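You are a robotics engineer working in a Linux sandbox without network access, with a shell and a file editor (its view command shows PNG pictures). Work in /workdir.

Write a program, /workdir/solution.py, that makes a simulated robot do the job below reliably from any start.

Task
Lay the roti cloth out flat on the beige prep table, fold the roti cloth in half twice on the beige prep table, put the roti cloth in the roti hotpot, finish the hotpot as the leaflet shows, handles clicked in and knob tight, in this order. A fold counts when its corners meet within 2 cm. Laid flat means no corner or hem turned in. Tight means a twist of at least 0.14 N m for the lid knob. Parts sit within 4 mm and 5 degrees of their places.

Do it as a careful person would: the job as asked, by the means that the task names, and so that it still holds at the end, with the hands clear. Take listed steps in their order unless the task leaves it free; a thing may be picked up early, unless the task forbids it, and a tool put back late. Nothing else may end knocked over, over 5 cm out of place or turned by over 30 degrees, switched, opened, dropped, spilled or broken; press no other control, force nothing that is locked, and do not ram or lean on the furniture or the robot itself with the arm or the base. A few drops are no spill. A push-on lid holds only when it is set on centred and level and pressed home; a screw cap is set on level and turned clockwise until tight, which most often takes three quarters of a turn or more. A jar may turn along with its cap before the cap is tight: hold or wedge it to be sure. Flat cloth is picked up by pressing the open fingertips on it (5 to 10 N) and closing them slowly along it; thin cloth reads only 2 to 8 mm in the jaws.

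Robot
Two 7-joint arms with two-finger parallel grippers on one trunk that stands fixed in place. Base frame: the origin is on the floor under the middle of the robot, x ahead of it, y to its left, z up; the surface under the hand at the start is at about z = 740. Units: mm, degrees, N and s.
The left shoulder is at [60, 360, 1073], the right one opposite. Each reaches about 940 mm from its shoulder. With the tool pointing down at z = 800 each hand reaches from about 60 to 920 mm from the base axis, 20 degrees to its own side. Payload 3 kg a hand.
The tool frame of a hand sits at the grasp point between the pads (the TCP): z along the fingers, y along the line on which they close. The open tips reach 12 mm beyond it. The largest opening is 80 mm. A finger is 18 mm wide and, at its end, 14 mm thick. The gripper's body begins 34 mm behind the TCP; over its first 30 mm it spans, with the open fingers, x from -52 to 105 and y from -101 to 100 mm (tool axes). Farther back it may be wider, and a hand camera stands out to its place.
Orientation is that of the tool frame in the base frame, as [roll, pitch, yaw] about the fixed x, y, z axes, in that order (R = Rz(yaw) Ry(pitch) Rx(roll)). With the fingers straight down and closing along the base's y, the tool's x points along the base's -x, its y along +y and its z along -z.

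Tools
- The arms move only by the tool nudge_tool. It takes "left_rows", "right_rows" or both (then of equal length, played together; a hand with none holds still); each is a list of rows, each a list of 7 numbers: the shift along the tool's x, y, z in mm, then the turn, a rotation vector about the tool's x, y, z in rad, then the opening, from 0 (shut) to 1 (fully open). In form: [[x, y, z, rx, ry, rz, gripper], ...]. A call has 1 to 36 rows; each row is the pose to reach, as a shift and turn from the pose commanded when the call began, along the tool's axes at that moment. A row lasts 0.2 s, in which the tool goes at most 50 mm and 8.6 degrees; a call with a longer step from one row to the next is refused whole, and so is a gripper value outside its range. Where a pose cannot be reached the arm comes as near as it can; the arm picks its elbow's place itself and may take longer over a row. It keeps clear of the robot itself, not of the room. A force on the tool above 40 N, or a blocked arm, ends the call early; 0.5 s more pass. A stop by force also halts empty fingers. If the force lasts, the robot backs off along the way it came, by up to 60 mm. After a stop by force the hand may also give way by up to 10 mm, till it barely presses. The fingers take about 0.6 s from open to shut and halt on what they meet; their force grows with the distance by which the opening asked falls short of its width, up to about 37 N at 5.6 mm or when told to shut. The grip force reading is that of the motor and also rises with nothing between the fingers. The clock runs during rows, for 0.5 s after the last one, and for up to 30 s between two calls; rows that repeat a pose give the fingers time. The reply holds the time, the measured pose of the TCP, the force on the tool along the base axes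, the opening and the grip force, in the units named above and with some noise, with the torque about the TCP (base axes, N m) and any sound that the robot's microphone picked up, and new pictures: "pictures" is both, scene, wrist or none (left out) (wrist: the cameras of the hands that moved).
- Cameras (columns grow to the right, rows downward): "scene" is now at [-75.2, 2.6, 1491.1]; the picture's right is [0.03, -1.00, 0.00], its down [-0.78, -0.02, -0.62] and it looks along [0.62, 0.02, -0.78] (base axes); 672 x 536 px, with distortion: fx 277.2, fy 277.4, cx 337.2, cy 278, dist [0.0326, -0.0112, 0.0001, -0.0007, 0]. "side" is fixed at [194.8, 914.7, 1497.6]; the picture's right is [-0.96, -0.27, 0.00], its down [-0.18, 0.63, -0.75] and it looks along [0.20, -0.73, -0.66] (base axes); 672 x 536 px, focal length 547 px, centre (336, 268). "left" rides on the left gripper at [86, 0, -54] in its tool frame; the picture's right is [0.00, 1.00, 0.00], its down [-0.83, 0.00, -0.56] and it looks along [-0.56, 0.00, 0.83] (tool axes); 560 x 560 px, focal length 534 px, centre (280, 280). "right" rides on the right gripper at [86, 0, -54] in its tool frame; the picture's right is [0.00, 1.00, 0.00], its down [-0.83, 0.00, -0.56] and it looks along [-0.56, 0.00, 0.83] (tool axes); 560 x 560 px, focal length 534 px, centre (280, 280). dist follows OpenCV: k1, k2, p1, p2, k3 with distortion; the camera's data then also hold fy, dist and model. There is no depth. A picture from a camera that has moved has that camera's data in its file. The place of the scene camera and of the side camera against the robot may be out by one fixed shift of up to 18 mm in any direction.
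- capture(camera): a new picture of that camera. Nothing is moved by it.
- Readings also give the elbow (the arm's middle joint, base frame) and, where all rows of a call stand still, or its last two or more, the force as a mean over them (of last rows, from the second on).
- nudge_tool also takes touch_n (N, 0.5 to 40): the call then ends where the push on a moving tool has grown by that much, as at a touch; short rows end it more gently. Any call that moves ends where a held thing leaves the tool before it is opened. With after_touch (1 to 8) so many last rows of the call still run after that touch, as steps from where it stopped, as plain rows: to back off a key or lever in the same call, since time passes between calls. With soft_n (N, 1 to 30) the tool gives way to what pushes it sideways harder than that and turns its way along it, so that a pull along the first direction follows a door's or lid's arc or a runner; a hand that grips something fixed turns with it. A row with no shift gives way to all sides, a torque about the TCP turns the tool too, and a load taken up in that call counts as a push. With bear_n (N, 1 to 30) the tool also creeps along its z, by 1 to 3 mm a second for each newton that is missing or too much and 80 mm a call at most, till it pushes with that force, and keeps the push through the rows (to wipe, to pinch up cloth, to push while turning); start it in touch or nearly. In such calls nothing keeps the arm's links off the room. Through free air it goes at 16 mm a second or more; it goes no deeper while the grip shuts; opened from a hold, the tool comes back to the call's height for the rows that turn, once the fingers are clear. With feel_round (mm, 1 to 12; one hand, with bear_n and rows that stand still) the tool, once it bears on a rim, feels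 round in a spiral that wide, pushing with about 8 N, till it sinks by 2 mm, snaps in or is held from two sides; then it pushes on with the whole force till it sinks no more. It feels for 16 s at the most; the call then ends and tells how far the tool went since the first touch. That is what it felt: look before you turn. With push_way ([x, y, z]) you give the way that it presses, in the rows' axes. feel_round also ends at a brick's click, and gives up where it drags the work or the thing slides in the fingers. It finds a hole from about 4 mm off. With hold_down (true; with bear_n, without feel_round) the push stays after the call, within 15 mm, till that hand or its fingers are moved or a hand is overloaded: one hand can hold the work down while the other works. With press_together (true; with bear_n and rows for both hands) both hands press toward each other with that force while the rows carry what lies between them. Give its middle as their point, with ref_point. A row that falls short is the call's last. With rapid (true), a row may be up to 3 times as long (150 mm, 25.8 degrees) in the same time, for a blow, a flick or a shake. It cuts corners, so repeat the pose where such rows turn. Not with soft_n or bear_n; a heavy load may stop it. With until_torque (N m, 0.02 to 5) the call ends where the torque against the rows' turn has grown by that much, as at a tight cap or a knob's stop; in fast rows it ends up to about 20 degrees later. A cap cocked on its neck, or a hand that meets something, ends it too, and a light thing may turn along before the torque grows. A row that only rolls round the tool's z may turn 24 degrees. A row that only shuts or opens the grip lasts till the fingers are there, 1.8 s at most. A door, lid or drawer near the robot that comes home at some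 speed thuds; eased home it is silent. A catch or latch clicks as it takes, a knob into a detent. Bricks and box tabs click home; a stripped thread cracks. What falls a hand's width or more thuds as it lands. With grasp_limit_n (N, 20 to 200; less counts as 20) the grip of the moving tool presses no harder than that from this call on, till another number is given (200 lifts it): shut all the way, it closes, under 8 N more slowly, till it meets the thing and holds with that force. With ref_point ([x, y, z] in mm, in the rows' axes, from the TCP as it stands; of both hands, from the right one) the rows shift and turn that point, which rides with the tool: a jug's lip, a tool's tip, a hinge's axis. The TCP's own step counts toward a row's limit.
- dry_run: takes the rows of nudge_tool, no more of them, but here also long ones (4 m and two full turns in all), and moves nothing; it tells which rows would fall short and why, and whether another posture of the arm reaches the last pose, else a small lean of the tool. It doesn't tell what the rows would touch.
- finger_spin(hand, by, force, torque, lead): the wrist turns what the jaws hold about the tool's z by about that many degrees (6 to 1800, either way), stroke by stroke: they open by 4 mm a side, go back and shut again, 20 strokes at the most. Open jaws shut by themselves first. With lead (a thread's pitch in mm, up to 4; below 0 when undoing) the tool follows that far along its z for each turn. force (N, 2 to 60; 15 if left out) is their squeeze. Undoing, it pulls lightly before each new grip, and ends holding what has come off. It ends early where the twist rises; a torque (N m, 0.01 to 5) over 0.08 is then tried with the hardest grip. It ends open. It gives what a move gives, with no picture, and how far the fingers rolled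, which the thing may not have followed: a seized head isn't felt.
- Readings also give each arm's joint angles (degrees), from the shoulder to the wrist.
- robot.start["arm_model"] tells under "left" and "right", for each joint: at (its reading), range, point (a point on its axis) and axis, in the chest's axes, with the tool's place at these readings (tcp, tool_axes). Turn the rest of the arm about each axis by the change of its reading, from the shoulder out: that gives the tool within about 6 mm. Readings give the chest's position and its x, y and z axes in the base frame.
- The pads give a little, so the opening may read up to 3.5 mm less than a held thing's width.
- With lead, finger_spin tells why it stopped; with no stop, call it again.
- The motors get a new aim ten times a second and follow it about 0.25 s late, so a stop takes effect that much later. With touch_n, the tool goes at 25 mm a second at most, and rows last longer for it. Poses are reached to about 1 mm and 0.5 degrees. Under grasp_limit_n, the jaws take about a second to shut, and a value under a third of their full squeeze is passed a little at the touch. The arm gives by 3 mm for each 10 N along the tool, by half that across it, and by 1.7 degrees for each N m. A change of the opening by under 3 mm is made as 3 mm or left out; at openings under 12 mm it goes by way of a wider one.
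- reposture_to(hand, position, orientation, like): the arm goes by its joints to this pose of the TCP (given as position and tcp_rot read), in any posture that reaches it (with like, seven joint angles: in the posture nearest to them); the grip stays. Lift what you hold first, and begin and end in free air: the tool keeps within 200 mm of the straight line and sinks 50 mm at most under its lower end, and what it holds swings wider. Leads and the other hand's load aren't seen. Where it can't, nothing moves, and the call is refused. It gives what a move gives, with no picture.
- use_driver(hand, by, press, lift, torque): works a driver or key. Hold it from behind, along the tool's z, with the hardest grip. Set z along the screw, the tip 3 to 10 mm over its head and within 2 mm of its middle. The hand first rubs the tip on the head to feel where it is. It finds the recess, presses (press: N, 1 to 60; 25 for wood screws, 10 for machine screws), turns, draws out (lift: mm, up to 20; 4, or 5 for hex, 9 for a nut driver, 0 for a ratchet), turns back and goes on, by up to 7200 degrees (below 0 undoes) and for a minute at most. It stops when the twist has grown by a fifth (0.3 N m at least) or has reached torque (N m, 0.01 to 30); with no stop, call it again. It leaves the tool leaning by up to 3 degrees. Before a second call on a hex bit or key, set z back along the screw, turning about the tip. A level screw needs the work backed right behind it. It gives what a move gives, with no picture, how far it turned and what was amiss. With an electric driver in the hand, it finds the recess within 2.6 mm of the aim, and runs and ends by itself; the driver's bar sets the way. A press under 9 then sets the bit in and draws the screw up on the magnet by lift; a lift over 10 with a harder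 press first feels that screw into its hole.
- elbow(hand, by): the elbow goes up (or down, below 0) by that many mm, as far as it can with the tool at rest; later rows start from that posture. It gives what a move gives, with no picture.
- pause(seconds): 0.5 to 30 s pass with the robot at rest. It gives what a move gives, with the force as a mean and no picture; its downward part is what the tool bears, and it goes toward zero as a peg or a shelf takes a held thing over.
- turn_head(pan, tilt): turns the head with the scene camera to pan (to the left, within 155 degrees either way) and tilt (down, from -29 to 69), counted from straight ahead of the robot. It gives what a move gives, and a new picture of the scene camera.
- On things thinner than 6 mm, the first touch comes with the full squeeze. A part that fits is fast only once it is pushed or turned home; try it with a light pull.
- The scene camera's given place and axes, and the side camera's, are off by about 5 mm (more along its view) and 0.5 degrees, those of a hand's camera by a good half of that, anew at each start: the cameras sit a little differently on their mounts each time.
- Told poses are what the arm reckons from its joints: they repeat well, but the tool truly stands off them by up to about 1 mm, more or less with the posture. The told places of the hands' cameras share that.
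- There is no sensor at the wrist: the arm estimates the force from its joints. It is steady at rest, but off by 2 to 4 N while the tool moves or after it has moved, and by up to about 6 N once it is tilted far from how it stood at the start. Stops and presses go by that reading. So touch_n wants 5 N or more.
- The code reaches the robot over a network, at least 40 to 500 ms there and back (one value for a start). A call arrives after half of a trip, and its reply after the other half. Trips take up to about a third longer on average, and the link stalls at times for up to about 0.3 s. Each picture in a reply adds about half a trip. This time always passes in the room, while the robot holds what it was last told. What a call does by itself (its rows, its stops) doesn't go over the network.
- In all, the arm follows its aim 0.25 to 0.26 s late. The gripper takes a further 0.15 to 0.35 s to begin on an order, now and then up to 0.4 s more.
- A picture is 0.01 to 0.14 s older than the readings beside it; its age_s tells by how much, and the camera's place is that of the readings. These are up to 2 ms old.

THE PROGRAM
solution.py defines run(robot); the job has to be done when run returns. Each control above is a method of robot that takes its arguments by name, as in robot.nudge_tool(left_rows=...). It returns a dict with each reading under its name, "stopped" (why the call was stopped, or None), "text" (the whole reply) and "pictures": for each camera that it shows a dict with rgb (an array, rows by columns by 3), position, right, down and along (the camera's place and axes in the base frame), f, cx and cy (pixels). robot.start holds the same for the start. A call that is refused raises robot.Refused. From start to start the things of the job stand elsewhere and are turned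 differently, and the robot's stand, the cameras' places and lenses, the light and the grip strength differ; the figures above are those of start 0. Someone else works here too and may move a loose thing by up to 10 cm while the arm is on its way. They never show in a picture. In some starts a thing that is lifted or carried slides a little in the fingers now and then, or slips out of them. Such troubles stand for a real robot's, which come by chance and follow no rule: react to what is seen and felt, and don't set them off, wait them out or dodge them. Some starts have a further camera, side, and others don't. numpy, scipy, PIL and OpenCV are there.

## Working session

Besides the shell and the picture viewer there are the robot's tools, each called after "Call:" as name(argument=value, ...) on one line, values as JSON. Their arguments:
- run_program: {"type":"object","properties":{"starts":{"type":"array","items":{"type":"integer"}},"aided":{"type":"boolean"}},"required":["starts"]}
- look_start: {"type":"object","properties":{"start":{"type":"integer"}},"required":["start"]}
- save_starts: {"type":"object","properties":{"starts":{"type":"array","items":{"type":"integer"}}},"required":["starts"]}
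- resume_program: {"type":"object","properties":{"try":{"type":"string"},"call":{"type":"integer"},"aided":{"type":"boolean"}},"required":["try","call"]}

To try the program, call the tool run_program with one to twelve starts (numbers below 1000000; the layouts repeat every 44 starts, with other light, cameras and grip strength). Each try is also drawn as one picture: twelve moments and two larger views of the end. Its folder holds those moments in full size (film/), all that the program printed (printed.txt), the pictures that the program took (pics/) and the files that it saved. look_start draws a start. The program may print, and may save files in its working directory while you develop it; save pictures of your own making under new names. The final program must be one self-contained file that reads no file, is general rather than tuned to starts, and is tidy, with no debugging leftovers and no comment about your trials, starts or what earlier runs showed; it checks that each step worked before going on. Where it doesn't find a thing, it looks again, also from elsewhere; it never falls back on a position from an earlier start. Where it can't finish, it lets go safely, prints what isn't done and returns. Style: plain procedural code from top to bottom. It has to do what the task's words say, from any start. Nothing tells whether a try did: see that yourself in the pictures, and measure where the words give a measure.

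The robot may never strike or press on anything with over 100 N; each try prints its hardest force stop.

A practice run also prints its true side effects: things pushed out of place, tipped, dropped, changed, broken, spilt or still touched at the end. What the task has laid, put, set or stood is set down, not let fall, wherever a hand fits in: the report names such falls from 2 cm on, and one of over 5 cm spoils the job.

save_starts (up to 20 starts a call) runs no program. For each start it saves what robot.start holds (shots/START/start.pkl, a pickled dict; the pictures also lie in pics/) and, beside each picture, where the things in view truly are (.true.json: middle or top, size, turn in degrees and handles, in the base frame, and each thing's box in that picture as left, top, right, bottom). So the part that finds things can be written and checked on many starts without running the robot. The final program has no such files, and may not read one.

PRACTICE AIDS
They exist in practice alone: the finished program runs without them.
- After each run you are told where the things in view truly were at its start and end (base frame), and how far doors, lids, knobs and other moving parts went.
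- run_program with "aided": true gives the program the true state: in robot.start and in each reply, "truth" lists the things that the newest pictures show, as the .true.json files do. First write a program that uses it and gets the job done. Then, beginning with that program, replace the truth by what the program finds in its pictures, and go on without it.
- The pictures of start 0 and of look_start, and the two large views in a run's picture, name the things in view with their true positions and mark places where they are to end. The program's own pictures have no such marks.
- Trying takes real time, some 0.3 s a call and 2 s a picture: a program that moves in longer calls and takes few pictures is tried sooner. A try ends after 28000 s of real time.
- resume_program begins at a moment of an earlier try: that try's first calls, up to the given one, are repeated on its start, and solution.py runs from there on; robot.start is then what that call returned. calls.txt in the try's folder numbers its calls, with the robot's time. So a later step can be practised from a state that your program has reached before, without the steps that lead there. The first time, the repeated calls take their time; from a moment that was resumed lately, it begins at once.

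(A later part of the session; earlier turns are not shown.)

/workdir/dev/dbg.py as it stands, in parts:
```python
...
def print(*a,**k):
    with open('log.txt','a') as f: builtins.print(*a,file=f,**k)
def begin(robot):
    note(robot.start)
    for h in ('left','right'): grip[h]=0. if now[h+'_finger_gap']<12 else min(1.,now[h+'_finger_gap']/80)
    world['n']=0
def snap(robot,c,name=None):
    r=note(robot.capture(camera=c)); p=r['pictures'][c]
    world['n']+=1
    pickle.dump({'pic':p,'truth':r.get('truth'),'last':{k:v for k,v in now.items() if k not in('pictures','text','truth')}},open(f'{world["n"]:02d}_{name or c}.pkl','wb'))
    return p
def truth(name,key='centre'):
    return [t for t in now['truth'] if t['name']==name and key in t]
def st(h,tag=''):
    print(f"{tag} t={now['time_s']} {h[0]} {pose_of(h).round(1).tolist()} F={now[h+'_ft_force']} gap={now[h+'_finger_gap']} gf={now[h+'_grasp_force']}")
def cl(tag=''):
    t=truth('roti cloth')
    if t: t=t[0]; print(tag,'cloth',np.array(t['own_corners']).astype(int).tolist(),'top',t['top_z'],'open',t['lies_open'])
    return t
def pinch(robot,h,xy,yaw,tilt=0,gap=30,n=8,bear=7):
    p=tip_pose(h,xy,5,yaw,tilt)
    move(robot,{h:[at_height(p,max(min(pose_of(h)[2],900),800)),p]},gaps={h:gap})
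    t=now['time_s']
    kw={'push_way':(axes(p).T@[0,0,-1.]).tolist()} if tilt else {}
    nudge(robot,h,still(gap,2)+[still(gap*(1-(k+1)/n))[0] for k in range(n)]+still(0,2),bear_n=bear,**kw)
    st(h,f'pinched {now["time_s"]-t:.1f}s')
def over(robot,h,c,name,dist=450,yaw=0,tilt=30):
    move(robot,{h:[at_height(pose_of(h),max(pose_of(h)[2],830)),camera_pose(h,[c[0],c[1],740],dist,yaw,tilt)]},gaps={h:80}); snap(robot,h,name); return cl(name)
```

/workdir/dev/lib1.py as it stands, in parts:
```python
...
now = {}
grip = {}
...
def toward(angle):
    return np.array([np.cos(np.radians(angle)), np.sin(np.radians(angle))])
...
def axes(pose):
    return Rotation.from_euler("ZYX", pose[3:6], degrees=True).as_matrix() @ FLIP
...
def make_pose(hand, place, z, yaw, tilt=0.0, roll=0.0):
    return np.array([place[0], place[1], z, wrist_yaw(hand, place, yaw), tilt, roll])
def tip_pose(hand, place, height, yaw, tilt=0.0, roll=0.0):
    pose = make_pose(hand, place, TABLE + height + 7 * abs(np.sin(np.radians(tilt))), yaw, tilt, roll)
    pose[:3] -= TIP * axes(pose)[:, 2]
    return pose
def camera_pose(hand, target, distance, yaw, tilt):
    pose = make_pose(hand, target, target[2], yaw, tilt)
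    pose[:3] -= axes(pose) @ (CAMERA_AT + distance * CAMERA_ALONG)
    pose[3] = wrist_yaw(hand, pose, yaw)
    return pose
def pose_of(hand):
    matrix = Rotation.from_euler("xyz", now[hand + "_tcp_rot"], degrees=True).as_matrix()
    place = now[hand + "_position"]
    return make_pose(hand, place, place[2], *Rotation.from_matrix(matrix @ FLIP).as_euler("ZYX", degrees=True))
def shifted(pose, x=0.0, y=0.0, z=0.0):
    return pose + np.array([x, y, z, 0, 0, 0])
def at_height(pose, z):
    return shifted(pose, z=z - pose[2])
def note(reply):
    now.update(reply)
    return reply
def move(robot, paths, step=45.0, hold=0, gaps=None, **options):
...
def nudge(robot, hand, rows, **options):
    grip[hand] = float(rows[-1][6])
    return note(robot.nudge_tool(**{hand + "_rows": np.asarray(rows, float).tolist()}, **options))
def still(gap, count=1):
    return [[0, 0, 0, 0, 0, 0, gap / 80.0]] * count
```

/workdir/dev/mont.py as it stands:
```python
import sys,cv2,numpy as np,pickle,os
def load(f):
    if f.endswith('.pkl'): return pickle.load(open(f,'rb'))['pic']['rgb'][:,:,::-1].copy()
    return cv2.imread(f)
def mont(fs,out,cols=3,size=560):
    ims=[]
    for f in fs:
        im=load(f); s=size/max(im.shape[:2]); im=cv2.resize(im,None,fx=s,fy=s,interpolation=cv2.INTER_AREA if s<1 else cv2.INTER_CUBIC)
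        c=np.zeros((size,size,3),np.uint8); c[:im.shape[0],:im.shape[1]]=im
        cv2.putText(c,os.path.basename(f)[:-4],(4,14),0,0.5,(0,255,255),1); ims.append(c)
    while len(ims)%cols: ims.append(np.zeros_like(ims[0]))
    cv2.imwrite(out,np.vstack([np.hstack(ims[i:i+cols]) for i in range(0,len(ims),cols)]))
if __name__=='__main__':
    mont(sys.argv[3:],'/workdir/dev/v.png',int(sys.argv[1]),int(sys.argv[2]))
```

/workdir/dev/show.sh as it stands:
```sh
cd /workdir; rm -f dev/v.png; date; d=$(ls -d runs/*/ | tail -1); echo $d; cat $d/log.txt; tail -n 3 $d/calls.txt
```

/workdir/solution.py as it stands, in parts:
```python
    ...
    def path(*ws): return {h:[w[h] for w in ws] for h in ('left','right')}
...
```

View /workdir/dev/v.png

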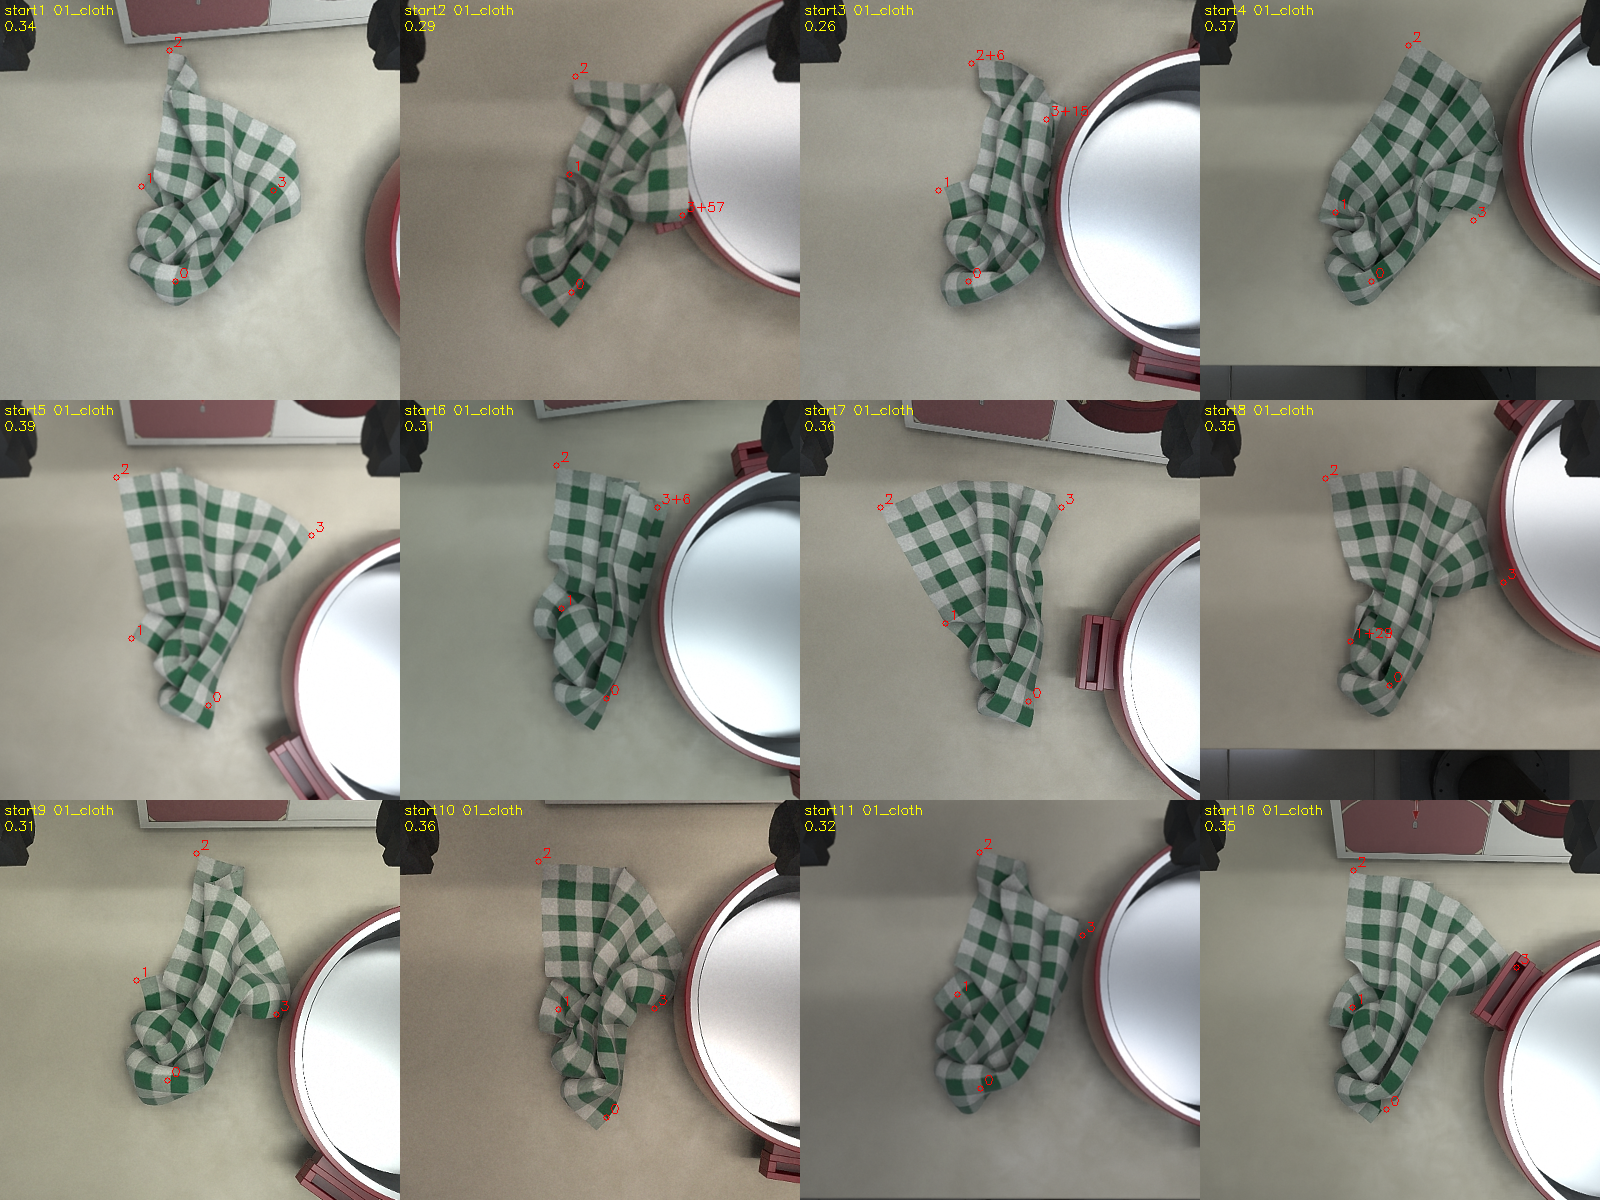

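```bash
cd /workdir; cat > dev/vis.py <<'EOF'
import numpy as np, cv2, pickle, glob, os, sys
def project(p,P):
    P=np.asarray(P,float)-p['position']; z=P@p['along']; x=P@p['right']/z; y=P@p['down']/z
    if 'dist' in p:
        k1,k2,p1,p2,k3=p['dist']; r=x*x+y*y; g=1+k1*r+k2*r*r+k3*r**3
        x,y=x*g+2*p1*x*y+p2*(r+2*x*x),y*g+p1*(r+2*y*y)+2*p2*x*y
    return np.stack([p['cx']+p['f']*x,p['cy']+p.get('fy',p['f'])*y],-1)
def top(p,c,half=200,s=1.,z=742):
    n=int(2*half*s); a=half-(np.arange(n)+.5)/s
    X,Y=np.meshgrid(c[0]+a,c[1]+a,indexing='ij')
    uv=(project(p,np.stack([X,Y,np.full_like(X,z)],-1))-.5).astype(np.float32)
    return cv2.remap(p['rgb'],uv[...,0],uv[...,1],cv2.INTER_CUBIC)[:,:,::-1].copy()
def clothview(f,half=200,s=1.):
    d=pickle.load(open(f,'rb')); t=[t for t in (d.get('truth') or []) if t['name']=='roti cloth']
    p=d['pic']
    if t: c=t[0]['centre']
    else: c=p['position']+p['along']*(742-p['position'][2])/p['along'][2]
    im=top(p,c,half,s)
    px=lambda q:(int((half-(q[1]-c[1]))*s),int((half-(q[0]-c[0]))*s))
    for k in range(-1000,1200,50):
        u,v=px([k,k])
        cv2.line(im,(0,v),(6,v),(255,0,0),1); cv2.line(im,(u,im.shape[0]-6),(u,im.shape[0]),(255,0,0),1)
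        if k%100==0:
            cv2.putText(im,str(k),(7,v+4),0,.35,(255,0,0),1); cv2.putText(im,str(k),(u-10,im.shape[0]-8),0,.35,(255,0,0),1)
    if t:
        for i,k in enumerate(t[0]['own_corners']):
            q=p['position']+(np.array(k)-p['position'])*(742-p['position'][2])/(k[2]-p['position'][2])
            u=px(q)
            cv2.circle(im,u,3,(0,0,255),1); cv2.putText(im,f'{i}'+(f'+{int(k[2]-741)}' if k[2]>743 else ''),(u[0]+4,u[1]-4),0,.45,(0,0,255),1)
        cv2.putText(im,f"{t[0].get('lies_open')} z{int(t[0]['top_z']-740)}",(34,30),0,.45,(0,255,255),1)
    cv2.putText(im,f.split('/')[-2].split('_')[-1]+' '+os.path.basename(f)[:-4],(34,14),0,.45,(0,255,255),1)
    return im
def grid(ims,cols,out='/workdir/dev/v.png'):
    ims=list(ims)
    while len(ims)%cols: ims.append(np.zeros_like(ims[0]))
    cv2.imwrite(out,np.vstack([np.hstack(ims[i:i+cols]) for i in range(0,len(ims),cols)]))
if __name__=='__main__':
    grid([clothview(f,int(sys.argv[2]),float(sys.argv[3])) for f in sys.argv[4:]],int(sys.argv[1]))
EOF
cat > dev/e9.py <<'EOF'
def run(robot):
    begin(robot)
    C=np.array(truth('roti cloth')[0]['own_corners'][2][:2])
    d=toward(-108)
    for k,(inset,gap,n,bear) in enumerate([(45,50,12,7)]):
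        pinch(robot,'left',C+d*inset,-108,gap=gap,n=n,bear=bear)
        snap(robot,'left','pinched')
    move(robot,{'left':[shifted(pose_of('left'),z=10),make_pose('left',[660,400],765,-95),make_pose('left',[640,500],757,-95)]},step=20); st('left')
    move(robot,{'left':[pose_of('left')]},gaps={'left':50},hold=3)
    over(robot,'left',[600,400],'dragged')
EOF
cat dev/lib1.py dev/dbg.py dev/e9.py > solution.py
```

```text
(no output)
```

Call:
run_program(starts=[7], aided=true)

```text
start 7: the program ran to its end; ended at 22 s after 7 calls; force stops 0; side effects: none; picture: runs/017_start7/film.png
truly, at the start (base frame, mm): roti cloth middle [613.0, 219.0, 751.0], its own corners [[511.0, 190.0, 741.0], [590.0, 274.0, 741.0], [706.0, 339.0, 741.0], [706.0, 157.0, 741.0]], 36% lying open; beige prep table top [745.0, -80.0, 740.0], turned -90.0 degrees; roti hotpot top [547.0, -14.0, 752.0], turned -6.0 degrees; roti hotpot middle [547.0, -14.0, 775.0], turned -6.0 degrees; hotpot lid middle [605.0, -573.0, 758.0], turned 43.0 degrees; lid knob middle [469.0, -280.0, 758.0], turned -89.0 degrees; hotpot handle middle [517.0, -279.0, 778.0], turned -89.0 degrees; hotpot handle middle [581.0, -278.0, 778.0], turned -89.0 degrees; handle tray middle [529.0, -279.0, 750.0], turned -89.0 degrees; hotpot leaflet middle [853.0, 91.0, 873.0], turned -98.0 degrees
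truly, at the end (base frame, mm): roti cloth middle [617.0, 378.0, 749.0], its own corners [[512.0, 268.0, 741.0], [557.0, 405.0, 741.0], [627.0, 545.0, 750.0], [729.0, 400.0, 742.0]], 41% lying open; beige prep table top [745.0, -80.0, 740.0], turned -90.0 degrees; roti hotpot top [547.0, -14.0, 752.0], turned -6.0 degrees; roti hotpot middle [547.0, -14.0, 775.0], turned -6.0 degrees; hotpot lid middle [605.0, -573.0, 758.0], turned 43.0 degrees; lid knob middle [469.0, -280.0, 758.0], turned -89.0 degrees; hotpot handle middle [517.0, -279.0, 778.0], turned -89.0 degrees; hotpot handle middle [581.0, -278.0, 778.0], turned -89.0 degrees; handle tray middle [529.0, -279.0, 750.0], turned -89.0 degrees
```

```bash
cd /workdir; . dev/show.sh; python dev/vis.py 1 220 1.5 $d/02*.pkl; cp dev/v.png dev/v2.png; python - <<EOF
import cv2,pickle,numpy as np
a=cv2.imread('dev/v2.png'); b=pickle.load(open('$d/01_pinched.pkl','rb'))['pic']['rgb'][:,:,::-1]
cv2.imwrite('dev/v.png',np.hstack([cv2.resize(b,(660,660)),a]))
EOF
```

```text
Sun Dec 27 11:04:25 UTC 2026
runs/017_start7/
pinched 7.4s t=12.1 l [692.9, 295.9, 754.0, -108.1, 0.1, 0.1] F=[-0.7, -0.8, 7.5] gap=2.2 gf=38.0
 t=15.8 l [638.5, 500.4, 754.3, -94.9, -0.1, 0.0] F=[0.6, -0.6, 0.8] gap=2.2 gf=38.1
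dragged cloth [[512, 268, 741], [557, 405, 741], [627, 545, 750], [729, 400, 742]] top 777.0 open 0.41
5 17.9 s nudge_tool
6 21.9 s nudge_tool
7 22.0 s capture
```

View /workdir/dev/v.png

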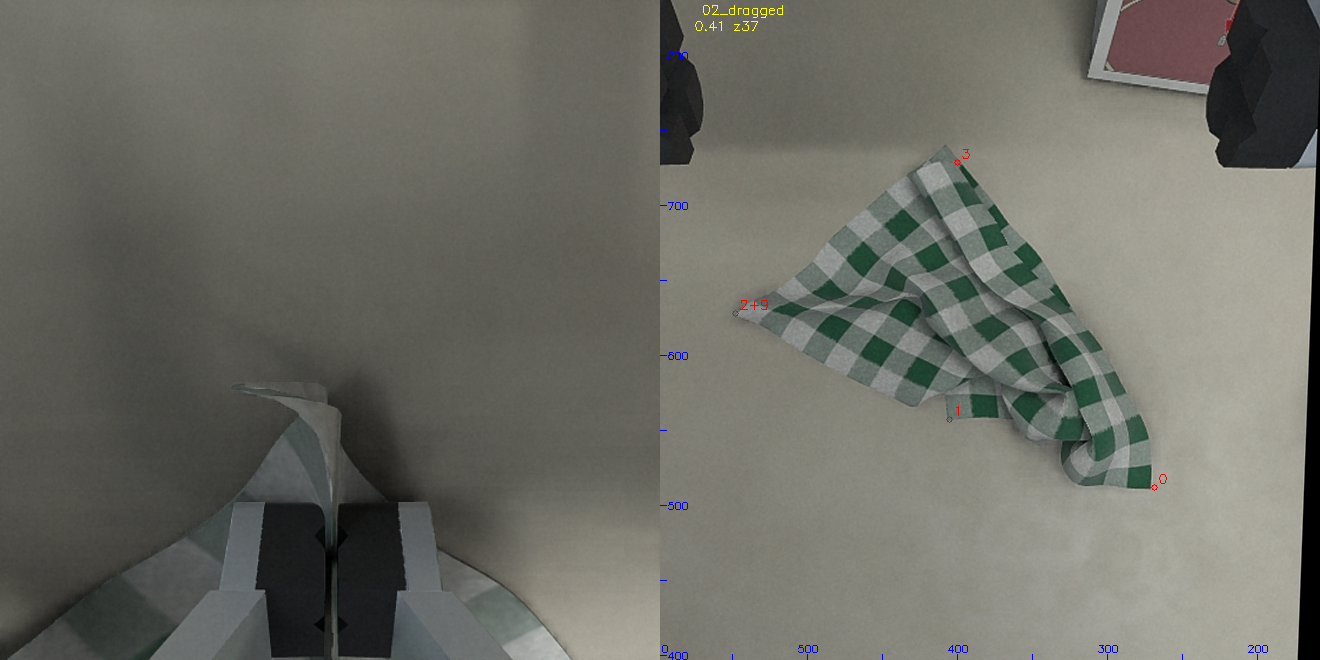

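```bash
cd /workdir; cat >> dev/dbg.py <<'EOF'
def unpinch(robot,hands,gap=50,n=6,bear=5):
    rows={h+'_rows':still(0,2)+[still(gap*(k+1)/n)[0] for k in range(n)]+still(gap,2) for h in hands}
    for h in hands: grip[h]=gap/80
    t=now['time_s']
    if len(hands)==1:
        kw={'push_way':(axes(pose_of(hands[0])).T@[0,0,-1.]).tolist()}
    else: kw={}
    note(robot.nudge_tool(**rows,bear_n=bear,**kw))
    for h in hands: st(h,f'unpinched {now["time_s"]-t:.1f}s {now["stopped"]}')
def path(*ws): return {h:[w[h] for w in ws] for h in ws[0]}
EOF
cat > dev/e10.py <<'EOF'
def run(robot):
    begin(robot)
    move(robot,{'left':[make_pose('left',[700,398],900,-165)],'right':[make_pose('right',[500,0],950,200)]})
    pinch(robot,'right',np.array([512,268])+35*toward(48),228,gap=45,n=10)
    snap(robot,'right','pinched')
    pinch(robot,'left',[700,398],-165,gap=45,n=10)
    snap(robot,'left','pinched')
    move(robot,{h:[shifted(pose_of(h),z=120)] for h in ('left','right')},step=30)
    def both(x,h,span=205,tl=0): return {'right':tip_pose('right',[x,215],h,135,0),'left':tip_pose('left',[x,215+span],h,-135,0)}
    for h in ('left','right'): print(pose_of(h), both(400,280)[h])
    def both(x,h,span=205,tl=0): return {'right':tip_pose('right',[x,215],h,315,0),'left':tip_pose('left',[x,215+span],h,-135,0)}
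    move(robot,path(both(400,280,190)),step=30,hold=2); st('left'); st('right')
    snap(robot,'side','hang');cl('hang')
    move(robot,path(both(400,240),both(600,30),both(620,8)),step=25); st('left'); st('right')
    unpinch(robot,['left','right'])
    move(robot,path(both(620,80)))
    move(robot,{'right':[make_pose('right',[400,-50],1000,200,0)]})
    over(robot,'left',[520,320],'laid')
EOF
cat dev/lib1.py dev/dbg.py dev/e10.py > solution.py
```

```text
(no output)
```

Call:
resume_program(try="runs/017_start7", call=7, aided=true)

```text
start 7: the program ran to its end; ended at 88 s after 18 calls; force stops 0; side effects: none; picture: runs/018_start7/film.png
truly, at the start (base frame, mm): roti cloth middle [613.0, 219.0, 751.0], its own corners [[511.0, 190.0, 741.0], [590.0, 274.0, 741.0], [706.0, 339.0, 741.0], [706.0, 157.0, 741.0]], 36% lying open; beige prep table top [745.0, -80.0, 740.0], turned -90.0 degrees; roti hotpot top [547.0, -14.0, 752.0], turned -6.0 degrees; roti hotpot middle [547.0, -14.0, 775.0], turned -6.0 degrees; hotpot lid middle [605.0, -573.0, 758.0], turned 43.0 degrees; lid knob middle [469.0, -280.0, 758.0], turned -89.0 degrees; hotpot handle middle [517.0, -279.0, 778.0], turned -89.0 degrees; hotpot handle middle [581.0, -278.0, 778.0], turned -89.0 degrees; handle tray middle [529.0, -279.0, 750.0], turned -89.0 degrees; hotpot leaflet middle [853.0, 91.0, 873.0], turned -98.0 degrees
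truly, at the end (base frame, mm): roti cloth middle [521.0, 422.0, 754.0], its own corners [[449.0, 435.0, 764.0], [391.0, 421.0, 741.0], [564.0, 410.0, 741.0], [664.0, 424.0, 741.0]], 35% lying open; roti hotpot top [547.0, -14.0, 752.0], turned -6.0 degrees; roti hotpot middle [547.0, -14.0, 775.0], turned -6.0 degrees; hotpot lid middle [605.0, -573.0, 758.0], turned 43.0 degrees; lid knob middle [469.0, -280.0, 758.0], turned -89.0 degrees; hotpot handle middle [517.0, -279.0, 778.0], turned -89.0 degrees; hotpot handle middle [581.0, -278.0, 778.0], turned -89.0 degrees; handle tray middle [529.0, -279.0, 750.0], turned -89.0 degrees
```

```bash
cd /workdir; . dev/show.sh; python dev/mont.py 4 480 $d/*.pkl
```

```text
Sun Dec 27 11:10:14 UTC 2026
runs/018_start7/
right off by 157.8 [531.2, 248.8, 908.1, 223.3, 0.0, 0.2] [535.4, 294.0, 757.0, 228.0, 0.0, 0.0] ['right hand out of reach, approached as far as the arm can: row 7 (row 7: the arm would meet the other arm; short by 46.0 mm and 4.0 degrees)']
pinched 3.9s t=34.3 r [531.1, 249.1, 869.1, 223.3, -0.1, 0.2] F=[0.5, -0.4, 1.1] gap=0.0 gf=29.8
pinched 6.5s t=44.4 l [700.7, 397.8, 754.0, -165.2, 0.1, -0.1] F=[-1.0, 0.9, 7.1] gap=2.5 gf=37.8
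[ 6.99700000e+02  3.98400000e+02  8.71400000e+02 -1.65100000e+02
  1.00000000e-01 -1.27222187e-14] [ 400.  420. 1032. -135.    0.    0.]
[ 5.314e+02  2.479e+02  9.889e+02  2.233e+02 -1.000e-01  2.000e-01] [ 400.  215. 1032.  135.    0.    0.]
right off by 124.3 [514.8, 244.6, 994.7, 187.1, -0.1, -0.0] [400.0, 215.0, 1032.0, -45.0, 0.0, 0.0] []
left off by 281.5 [648.4, 400.2, 899.6, -159.9, 0.0, 0.0] [400.0, 405.0, 1032.0, -135.0, 0.0, 0.0] []
 t=50.6 l [648.4, 400.2, 899.6, -159.9, 0.0, 0.0] F=[0.7, -0.4, 3.0] gap=2.5 gf=38.0
 t=50.6 r [514.8, 244.6, 994.7, 187.1, -0.1, -0.0] F=[0.4, -1.9, 0.5] gap=0.0 gf=30.0
hang cloth [[599, 269, 741], [561, 406, 741], [732, 513, 757], [669, 398, 910]] top 923.0 open 0.24
right off by 4.2 [616.9, 214.6, 762.8, -44.9, 0.1, 0.1] [620.0, 215.0, 760.0, -45.0, 0.0, 0.0] ['right hand out of reach, approached as far as the arm can: row 10 (row 10: the arm is stretched; short by 5.0 mm and 0.0 degrees)']
 t=61.5 l [620.0, 419.7, 759.8, -135.1, 0.2, 0.2] F=[-0.5, -1.4, 2.9] gap=2.5 gf=37.7
 t=61.5 r [616.9, 214.6, 762.8, -44.9, 0.1, 0.1] F=[0.9, -1.7, 1.7] gap=0.0 gf=29.4
unpinched 12.2s None t=73.7 l [620.2, 419.9, 754.5, -135.2, 0.1, 0.0] F=[-0.9, 1.2, 5.3] gap=50.4 gf=0.1
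unpinched 12.2s None t=73.7 r [615.2, 213.5, 760.7, -44.9, 0.2, -0.3] F=[-1.2, -3.0, 3.7] gap=50.1 gf=0.1
laid cloth [[449, 435, 764], [391, 421, 741], [564, 410, 741], [664, 424, 741]] top 792.0 open 0.35
23 82.6 s nudge_tool
24 87.8 s nudge_tool
25 87.9 s capture
```

View /workdir/dev/v.png

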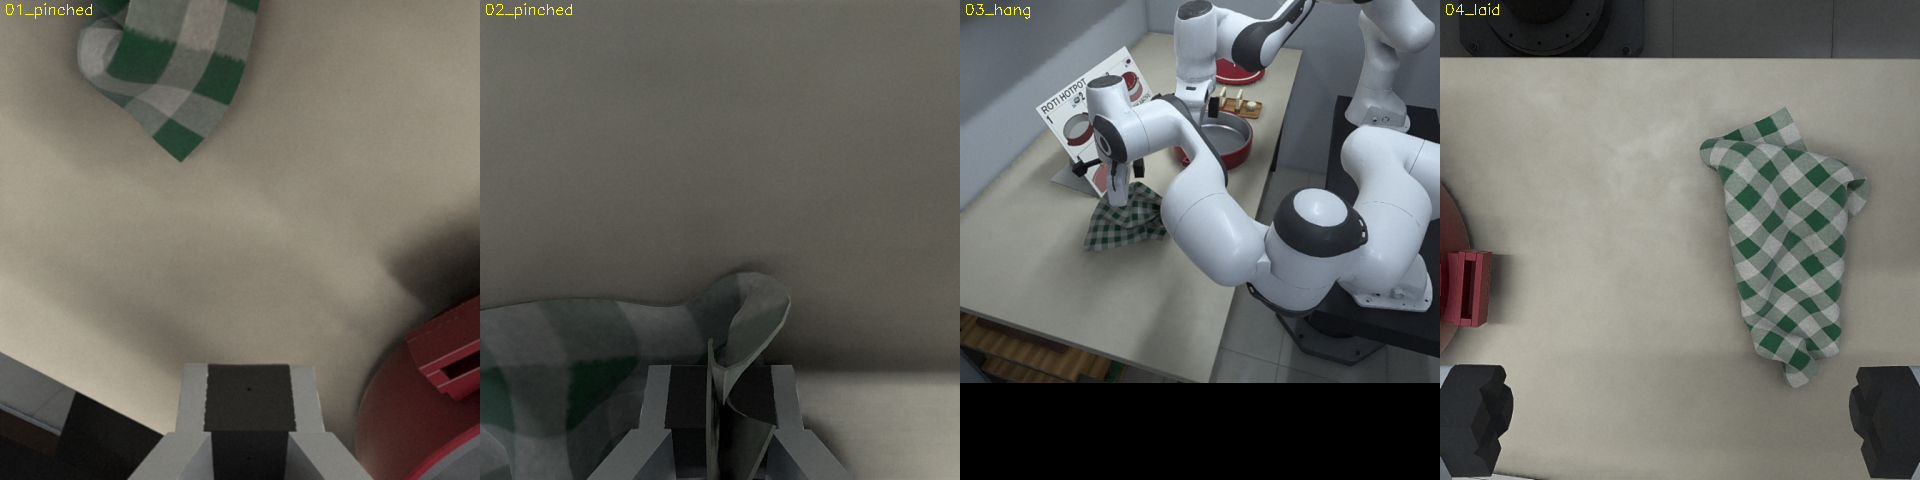

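```bash
cd /workdir; cat > dev/e10.py <<'EOF'
def run(robot):
    begin(robot)
    move(robot,{'left':[make_pose('left',[620,560],950,-165)],'right':[make_pose('right',[500,0],950,200)]})
    pinch(robot,'right',np.array([512,268])+35*toward(48),228,tilt=25,gap=45,n=10)
    snap(robot,'right','pinched')
    pinch(robot,'left',[700,398],-165,gap=45,n=10)
    snap(robot,'left','pinched')
    move(robot,{h:[shifted(pose_of(h),z=120)] for h in ('left','right')},step=30)
    def both(x,h,span=205): return {'right':tip_pose('right',[x,215],h,235,25),'left':tip_pose('left',[x,215+span],h,-135,0)}
    move(robot,path(both(400,280,195)),step=30,hold=2); st('left'); st('right')
    snap(robot,'side','hang');cl('hang')
    move(robot,path(both(400,240),both(600,30),both(620,8)),step=25); st('left'); st('right')
    move(robot,path(both(620,5)),gaps={'left':45,'right':45},hold=3)
    move(robot,path(both(620,80)))
    move(robot,{'right':[make_pose('right',[400,-50],1000,200,0)]})
    over(robot,'left',[520,320],'laid')
EOF
cat dev/lib1.py dev/dbg.py dev/e10.py > solution.py
```

```text
(no output)
```

Call:
resume_program(try="runs/017_start7", call=7, aided=true)

```text
start 7: the program ran to its end; ended at 75 s after 16 calls; force stops 0; side effects: none; picture: runs/019_start7/film.png
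truly, at the start (base frame, mm): roti cloth middle [613.0, 219.0, 751.0], its own corners [[511.0, 190.0, 741.0], [590.0, 274.0, 741.0], [706.0, 339.0, 741.0], [706.0, 157.0, 741.0]], 36% lying open; beige prep table top [745.0, -80.0, 740.0], turned -90.0 degrees; roti hotpot top [547.0, -14.0, 752.0], turned -6.0 degrees; roti hotpot middle [547.0, -14.0, 775.0], turned -6.0 degrees; hotpot lid middle [605.0, -573.0, 758.0], turned 43.0 degrees; lid knob middle [469.0, -280.0, 758.0], turned -89.0 degrees; hotpot handle middle [517.0, -279.0, 778.0], turned -89.0 degrees; hotpot handle middle [581.0, -278.0, 778.0], turned -89.0 degrees; handle tray middle [529.0, -279.0, 750.0], turned -89.0 degrees; hotpot leaflet middle [853.0, 91.0, 873.0], turned -98.0 degrees
truly, at the end (base frame, mm): roti cloth middle [565.0, 336.0, 746.0], its own corners [[605.0, 194.0, 753.0], [482.0, 214.0, 741.0], [465.0, 486.0, 741.0], [650.0, 451.0, 741.0]], 65% lying open; beige prep table top [745.0, -80.0, 740.0], turned -90.0 degrees; roti hotpot top [547.0, -19.0, 752.0], turned -7.0 degrees; roti hotpot middle [547.0, -19.0, 775.0], turned -7.0 degrees; hotpot lid middle [605.0, -573.0, 758.0], turned 43.0 degrees; lid knob middle [469.0, -280.0, 758.0], turned -89.0 degrees; hotpot handle middle [517.0, -279.0, 778.0], turned -89.0 degrees; hotpot handle middle [581.0, -278.0, 778.0], turned -89.0 degrees; handle tray middle [529.0, -279.0, 750.0], turned -89.0 degrees
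```

```bash
cd /workdir; . dev/show.sh; python dev/mont.py 4 480 $d/*.pkl
```

```text
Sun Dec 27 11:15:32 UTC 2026
runs/019_start7/
pinched 10.7s t=42.1 r [531.5, 290.9, 755.3, 228.1, 25.1, -0.2] F=[-0.6, -0.8, 6.1] gap=2.2 gf=37.8
pinched 9.0s t=54.1 l [700.1, 398.0, 753.9, -165.1, 0.1, -0.1] F=[-0.8, -0.3, 8.0] gap=4.5 gf=5.4
left off by 4.2 [699.2, 397.9, 869.8, -165.2, -0.1, -0.1] [700.1, 398.0, 873.9, -165.1, 0.1, -0.1] []
 t=59.9 l [398.9, 409.7, 1031.9, -134.8, 0.0, 0.1] F=[1.5, -4.8, 1.5] gap=2.5 gf=38.4
 t=59.9 r [395.3, 211.9, 1033.4, 234.9, 25.3, 0.2] F=[-1.8, 3.4, -0.3] gap=2.2 gf=37.4
hang cloth [[387, 193, 1027], [401, 204, 852], [422, 457, 836], [423, 420, 1038]] top 1051.0 open 0.13
 t=64.2 l [621.3, 417.1, 761.0, -134.9, 0.1, 0.1] F=[2.5, -8.4, 3.0] gap=2.5 gf=38.0
 t=64.2 r [615.4, 213.0, 762.9, 235.3, 25.0, -0.3] F=[-1.6, 6.4, 2.4] gap=2.2 gf=37.9
right off by 4.1 [618.9, 207.4, 757.4, 234.4, 24.6, 0.1] [617.1, 210.8, 758.8, 235.0, 25.0, 0.0] []
laid cloth [[605, 194, 753], [482, 214, 741], [465, 486, 741], [650, 451, 741]] top 772.0 open 0.65
21 69.5 s nudge_tool
22 75.0 s nudge_tool
23 75.2 s capture
```

View /workdir/dev/v.png

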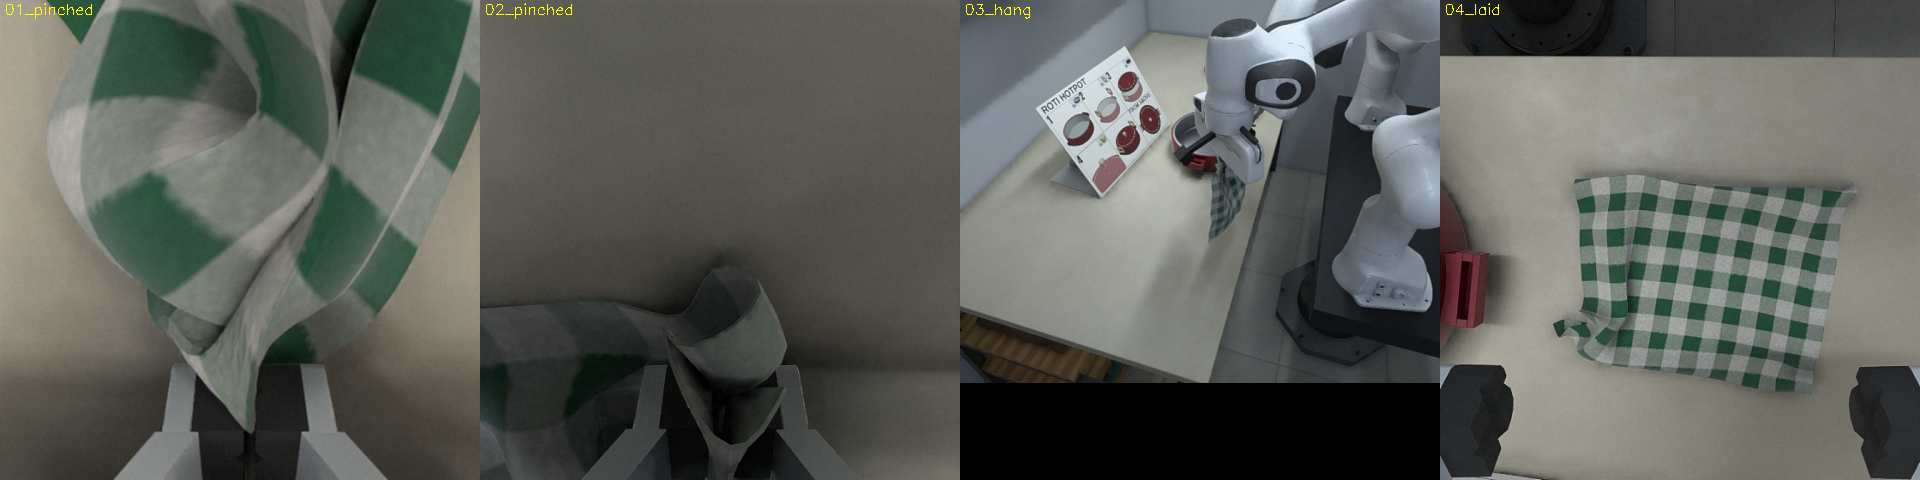

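```bash
cd /workdir; python dev/vis.py 1 180 2.6 runs/019_start7/04_laid.pkl
```

```text
(no output)
```

View /workdir/dev/v.png

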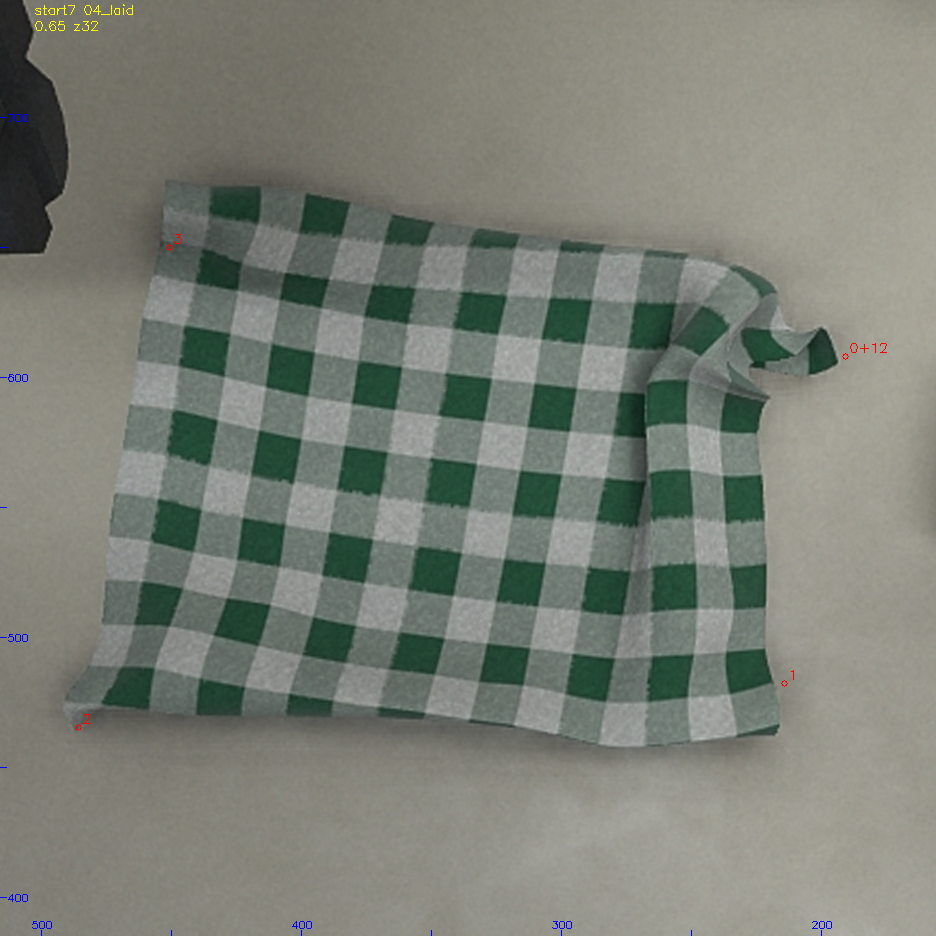

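```bash
cd /workdir; cat >> dev/dbg.py <<'EOF'
def rel(h,base,poses,gaps):
    F=axes(base)
    return [(F.T@(p[:3]-base[:3])).tolist()+Rotation.from_matrix(F.T@axes(p)).as_rotvec().tolist()+[min(1.,g/80)] for p,g in zip(poses,gaps)]
def down(h): return (axes(pose_of(h)).T@[0,0,-1.]).tolist()
def slide(robot,h,a,b,yaw,gap=80,bear=5,step=15,tilt=0):
    p=tip_pose(h,a,4,yaw,tilt)
    move(robot,{h:[at_height(pose_of(h),max(pose_of(h)[2],800)),at_height(p,800),p]},gaps={h:gap})
    t=now['time_s']; p=pose_of(h); d=np.array(b)-a; n=int(np.ceil(np.linalg.norm(d)/step))
    ps=[p]*2+[shifted(p,*(d*(k+1)/n)) for k in range(n)]+[shifted(p,*d)]
    nudge(robot,h,rel(h,p,ps,[gap]*len(ps)),bear_n=bear,push_way=down(h))
    st(h,f'slid {now["time_s"]-t:.1f}s {now["stopped"]}')
def look(robot,name,c=None,h='left'):
    c=c if c is not None else truth('roti cloth')[0]['centre']
    move(robot,{h:[at_height(pose_of(h),max(pose_of(h)[2],800)),camera_pose(h,[c[0],c[1],740],430,-90,20)]}); snap(robot,h,name); return cl(name)
EOF
cat > dev/e11.py <<'EOF'
def run(robot):
    begin(robot)
    slide(robot,'left',np.array([625,350]),[705,370],0)
    c=look(robot,'fwd',[640,350])
    slide(robot,'left',np.array(c['centre'][:2])+[-70,30],np.array(c['centre'][:2])+[-190,40],0,bear=3)
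    c=look(robot,'back',[540,360])
    slide(robot,'left',np.array(c['centre'][:2])+[0,100],np.array(c['centre'][:2])+[0,180],-90,bear=7)
    c=look(robot,'left',[540,420])
EOF
cat dev/lib1.py dev/dbg.py dev/e11.py > solution.py
```

```text
(no output)
```

Call:
resume_program(try="runs/019_start7", call=23, aided=true)

```text
start 7: the program ran to its end; ended at 103 s after 12 calls; force stops 0; side effects: none; picture: runs/020_start7/film.png
truly, at the start (base frame, mm): roti cloth middle [613.0, 219.0, 751.0], its own corners [[511.0, 190.0, 741.0], [590.0, 274.0, 741.0], [706.0, 339.0, 741.0], [706.0, 157.0, 741.0]], 36% lying open; beige prep table top [745.0, -80.0, 740.0], turned -90.0 degrees; roti hotpot top [547.0, -14.0, 752.0], turned -6.0 degrees; roti hotpot middle [547.0, -14.0, 775.0], turned -6.0 degrees; hotpot lid middle [605.0, -573.0, 758.0], turned 43.0 degrees; lid knob middle [469.0, -280.0, 758.0], turned -89.0 degrees; hotpot handle middle [517.0, -279.0, 778.0], turned -89.0 degrees; hotpot handle middle [581.0, -278.0, 778.0], turned -89.0 degrees; handle tray middle [529.0, -279.0, 750.0], turned -89.0 degrees; hotpot leaflet middle [853.0, 91.0, 873.0], turned -98.0 degrees
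truly, at the end (base frame, mm): roti cloth middle [594.0, 426.0, 743.0], its own corners [[687.0, 290.0, 753.0], [471.0, 290.0, 741.0], [466.0, 569.0, 743.0], [665.0, 554.0, 741.0]], 82% lying open; beige prep table top [745.0, -80.0, 740.0], turned -90.0 degrees; roti hotpot top [547.0, -19.0, 752.0], turned -7.0 degrees; roti hotpot middle [547.0, -19.0, 775.0], turned -7.0 degrees; hotpot lid middle [605.0, -573.0, 758.0], turned 43.0 degrees; lid knob middle [469.0, -280.0, 758.0], turned -89.0 degrees; hotpot handle middle [517.0, -279.0, 778.0], turned -89.0 degrees; hotpot handle middle [581.0, -278.0, 778.0], turned -89.0 degrees; handle tray middle [529.0, -279.0, 750.0], turned -89.0 degrees
```

```bash
cd /workdir; . dev/show.sh; python dev/vis.py 3 190 1.5 $d/*.pkl
```

```text
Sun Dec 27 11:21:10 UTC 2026
runs/020_start7/
slid 2.4s None t=80.2 l [704.1, 370.8, 754.0, -0.0, 0.1, -0.1] F=[0.2, 1.5, 3.7] gap=80.1 gf=0.0
fwd cloth [[699, 212, 753], [514, 226, 741], [525, 503, 742], [721, 471, 741]] top 771.0 open 0.78
slid 3.0s None t=91.0 l [449.4, 390.6, 753.7, -0.1, -0.2, -0.1] F=[1.2, 0.5, 4.9] gap=80.1 gf=0.1
back cloth [[679, 222, 754], [461, 230, 741], [467, 508, 742], [680, 486, 741]] top 769.0 open 0.83
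slid 2.4s None t=100.0 l [589.4, 539.9, 753.6, -89.9, -0.2, 0.0] F=[1.3, -2.4, 4.4] gap=80.1 gf=0.0
left cloth [[687, 290, 753], [471, 290, 741], [466, 569, 743], [665, 554, 741]] top 768.0 open 0.82
33 100.0 s nudge_tool
34 102.6 s nudge_tool
35 102.8 s capture
```

View /workdir/dev/v.png

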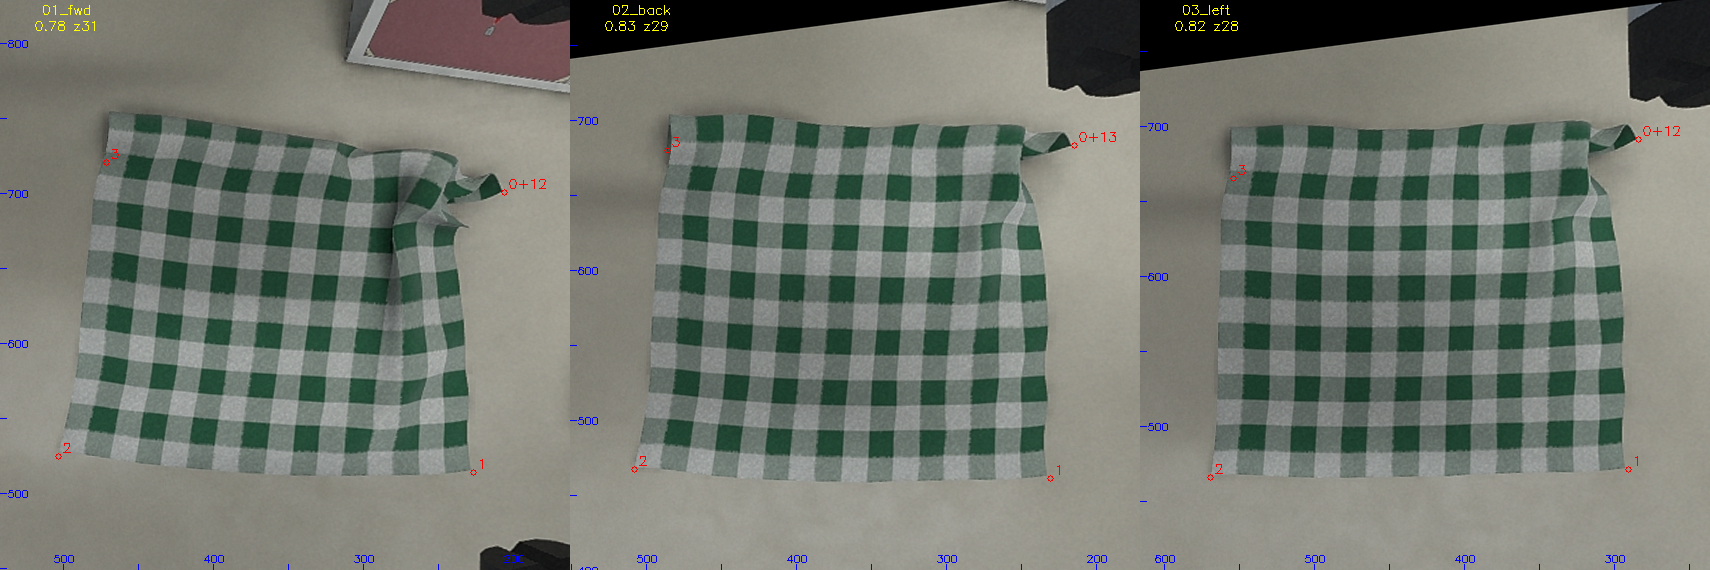

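```bash
cd /workdir; cat >> dev/dbg.py <<'EOF'
def pinch2(robot,h,xy,yaw,tilt=0,gap=40,n=8,bear=7,h0=3):
    p=tip_pose(h,xy,h0,yaw,tilt)
    move(robot,{h:[at_height(pose_of(h),max(pose_of(h)[2],790)),at_height(p,790),p]},gaps={h:gap})
    t=now['time_s']; p=pose_of(h)
    gaps=[gap]*3+[gap*(1-(k+1)/n) for k in range(n)]+[0]
    rows=np.array(rel(h,p,[p]*len(gaps),gaps)); rows[3:3+n,0]+=0.15*(np.arange(n)%2*2-1)
    nudge(robot,h,rows,bear_n=bear,push_way=down(h))
    st(h,f'pinched {now["time_s"]-t:.1f}s')
    return now[h+'_finger_gap']
def unpinch2(robot,h,gap=50,n=8,bear=6):
    t=now['time_s']; p=pose_of(h)
    gaps=[0]*3+[12+(gap-12)*k/(n-1) for k in range(n)]+[gap]
    rows=np.array(rel(h,p,[p]*len(gaps),gaps)); rows[3:3+n,0]+=0.15*(np.arange(n)%2*2-1)
    nudge(robot,h,rows,bear_n=bear,push_way=down(h))
    st(h,f'unpinched {now["time_s"]-t:.1f}s')
EOF
cat > dev/e12.py <<'EOF'
def run(robot):
    begin(robot)
    h='left'
    c=truth('roti cloth')[0]
    # offsets from corner (inward x, inward y), closing heading, gap, n
    T=[((28,28),'perp',36,6),((28,28),'along',36,6),((27,18),'x',30,6),((15,22),'x',44,8),((20,20),'along',50,8),((20,34),'y',36,6),((30,30),'perp',36,2),((22,22),'perp',24,6)]
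    for k,(o,way,gap,n) in enumerate(T):
        s=1 if k%2 else -1
        C=np.array(c['own_corners'][1 if s>0 else 2][:2])
        yaw={'perp':45*s,'along':-45*s,'x':-90,'y':0}[way]
        print(k,o,way,gap,n)
        pinch2(robot,h,C+[o[0],s*o[1]],yaw,gap=gap,n=n)
        snap(robot,h,f'p{k}')
        p=pose_of(h)
        move(robot,{h:[shifted(p,z=25),shifted(p,z=1)]}); st(h)
        unpinch2(robot,h,gap+6)
        if k%2: c=look(robot,f'l{k}')
EOF
cat dev/lib1.py dev/dbg.py dev/e12.py > solution.py
```

```text
(no output)
```

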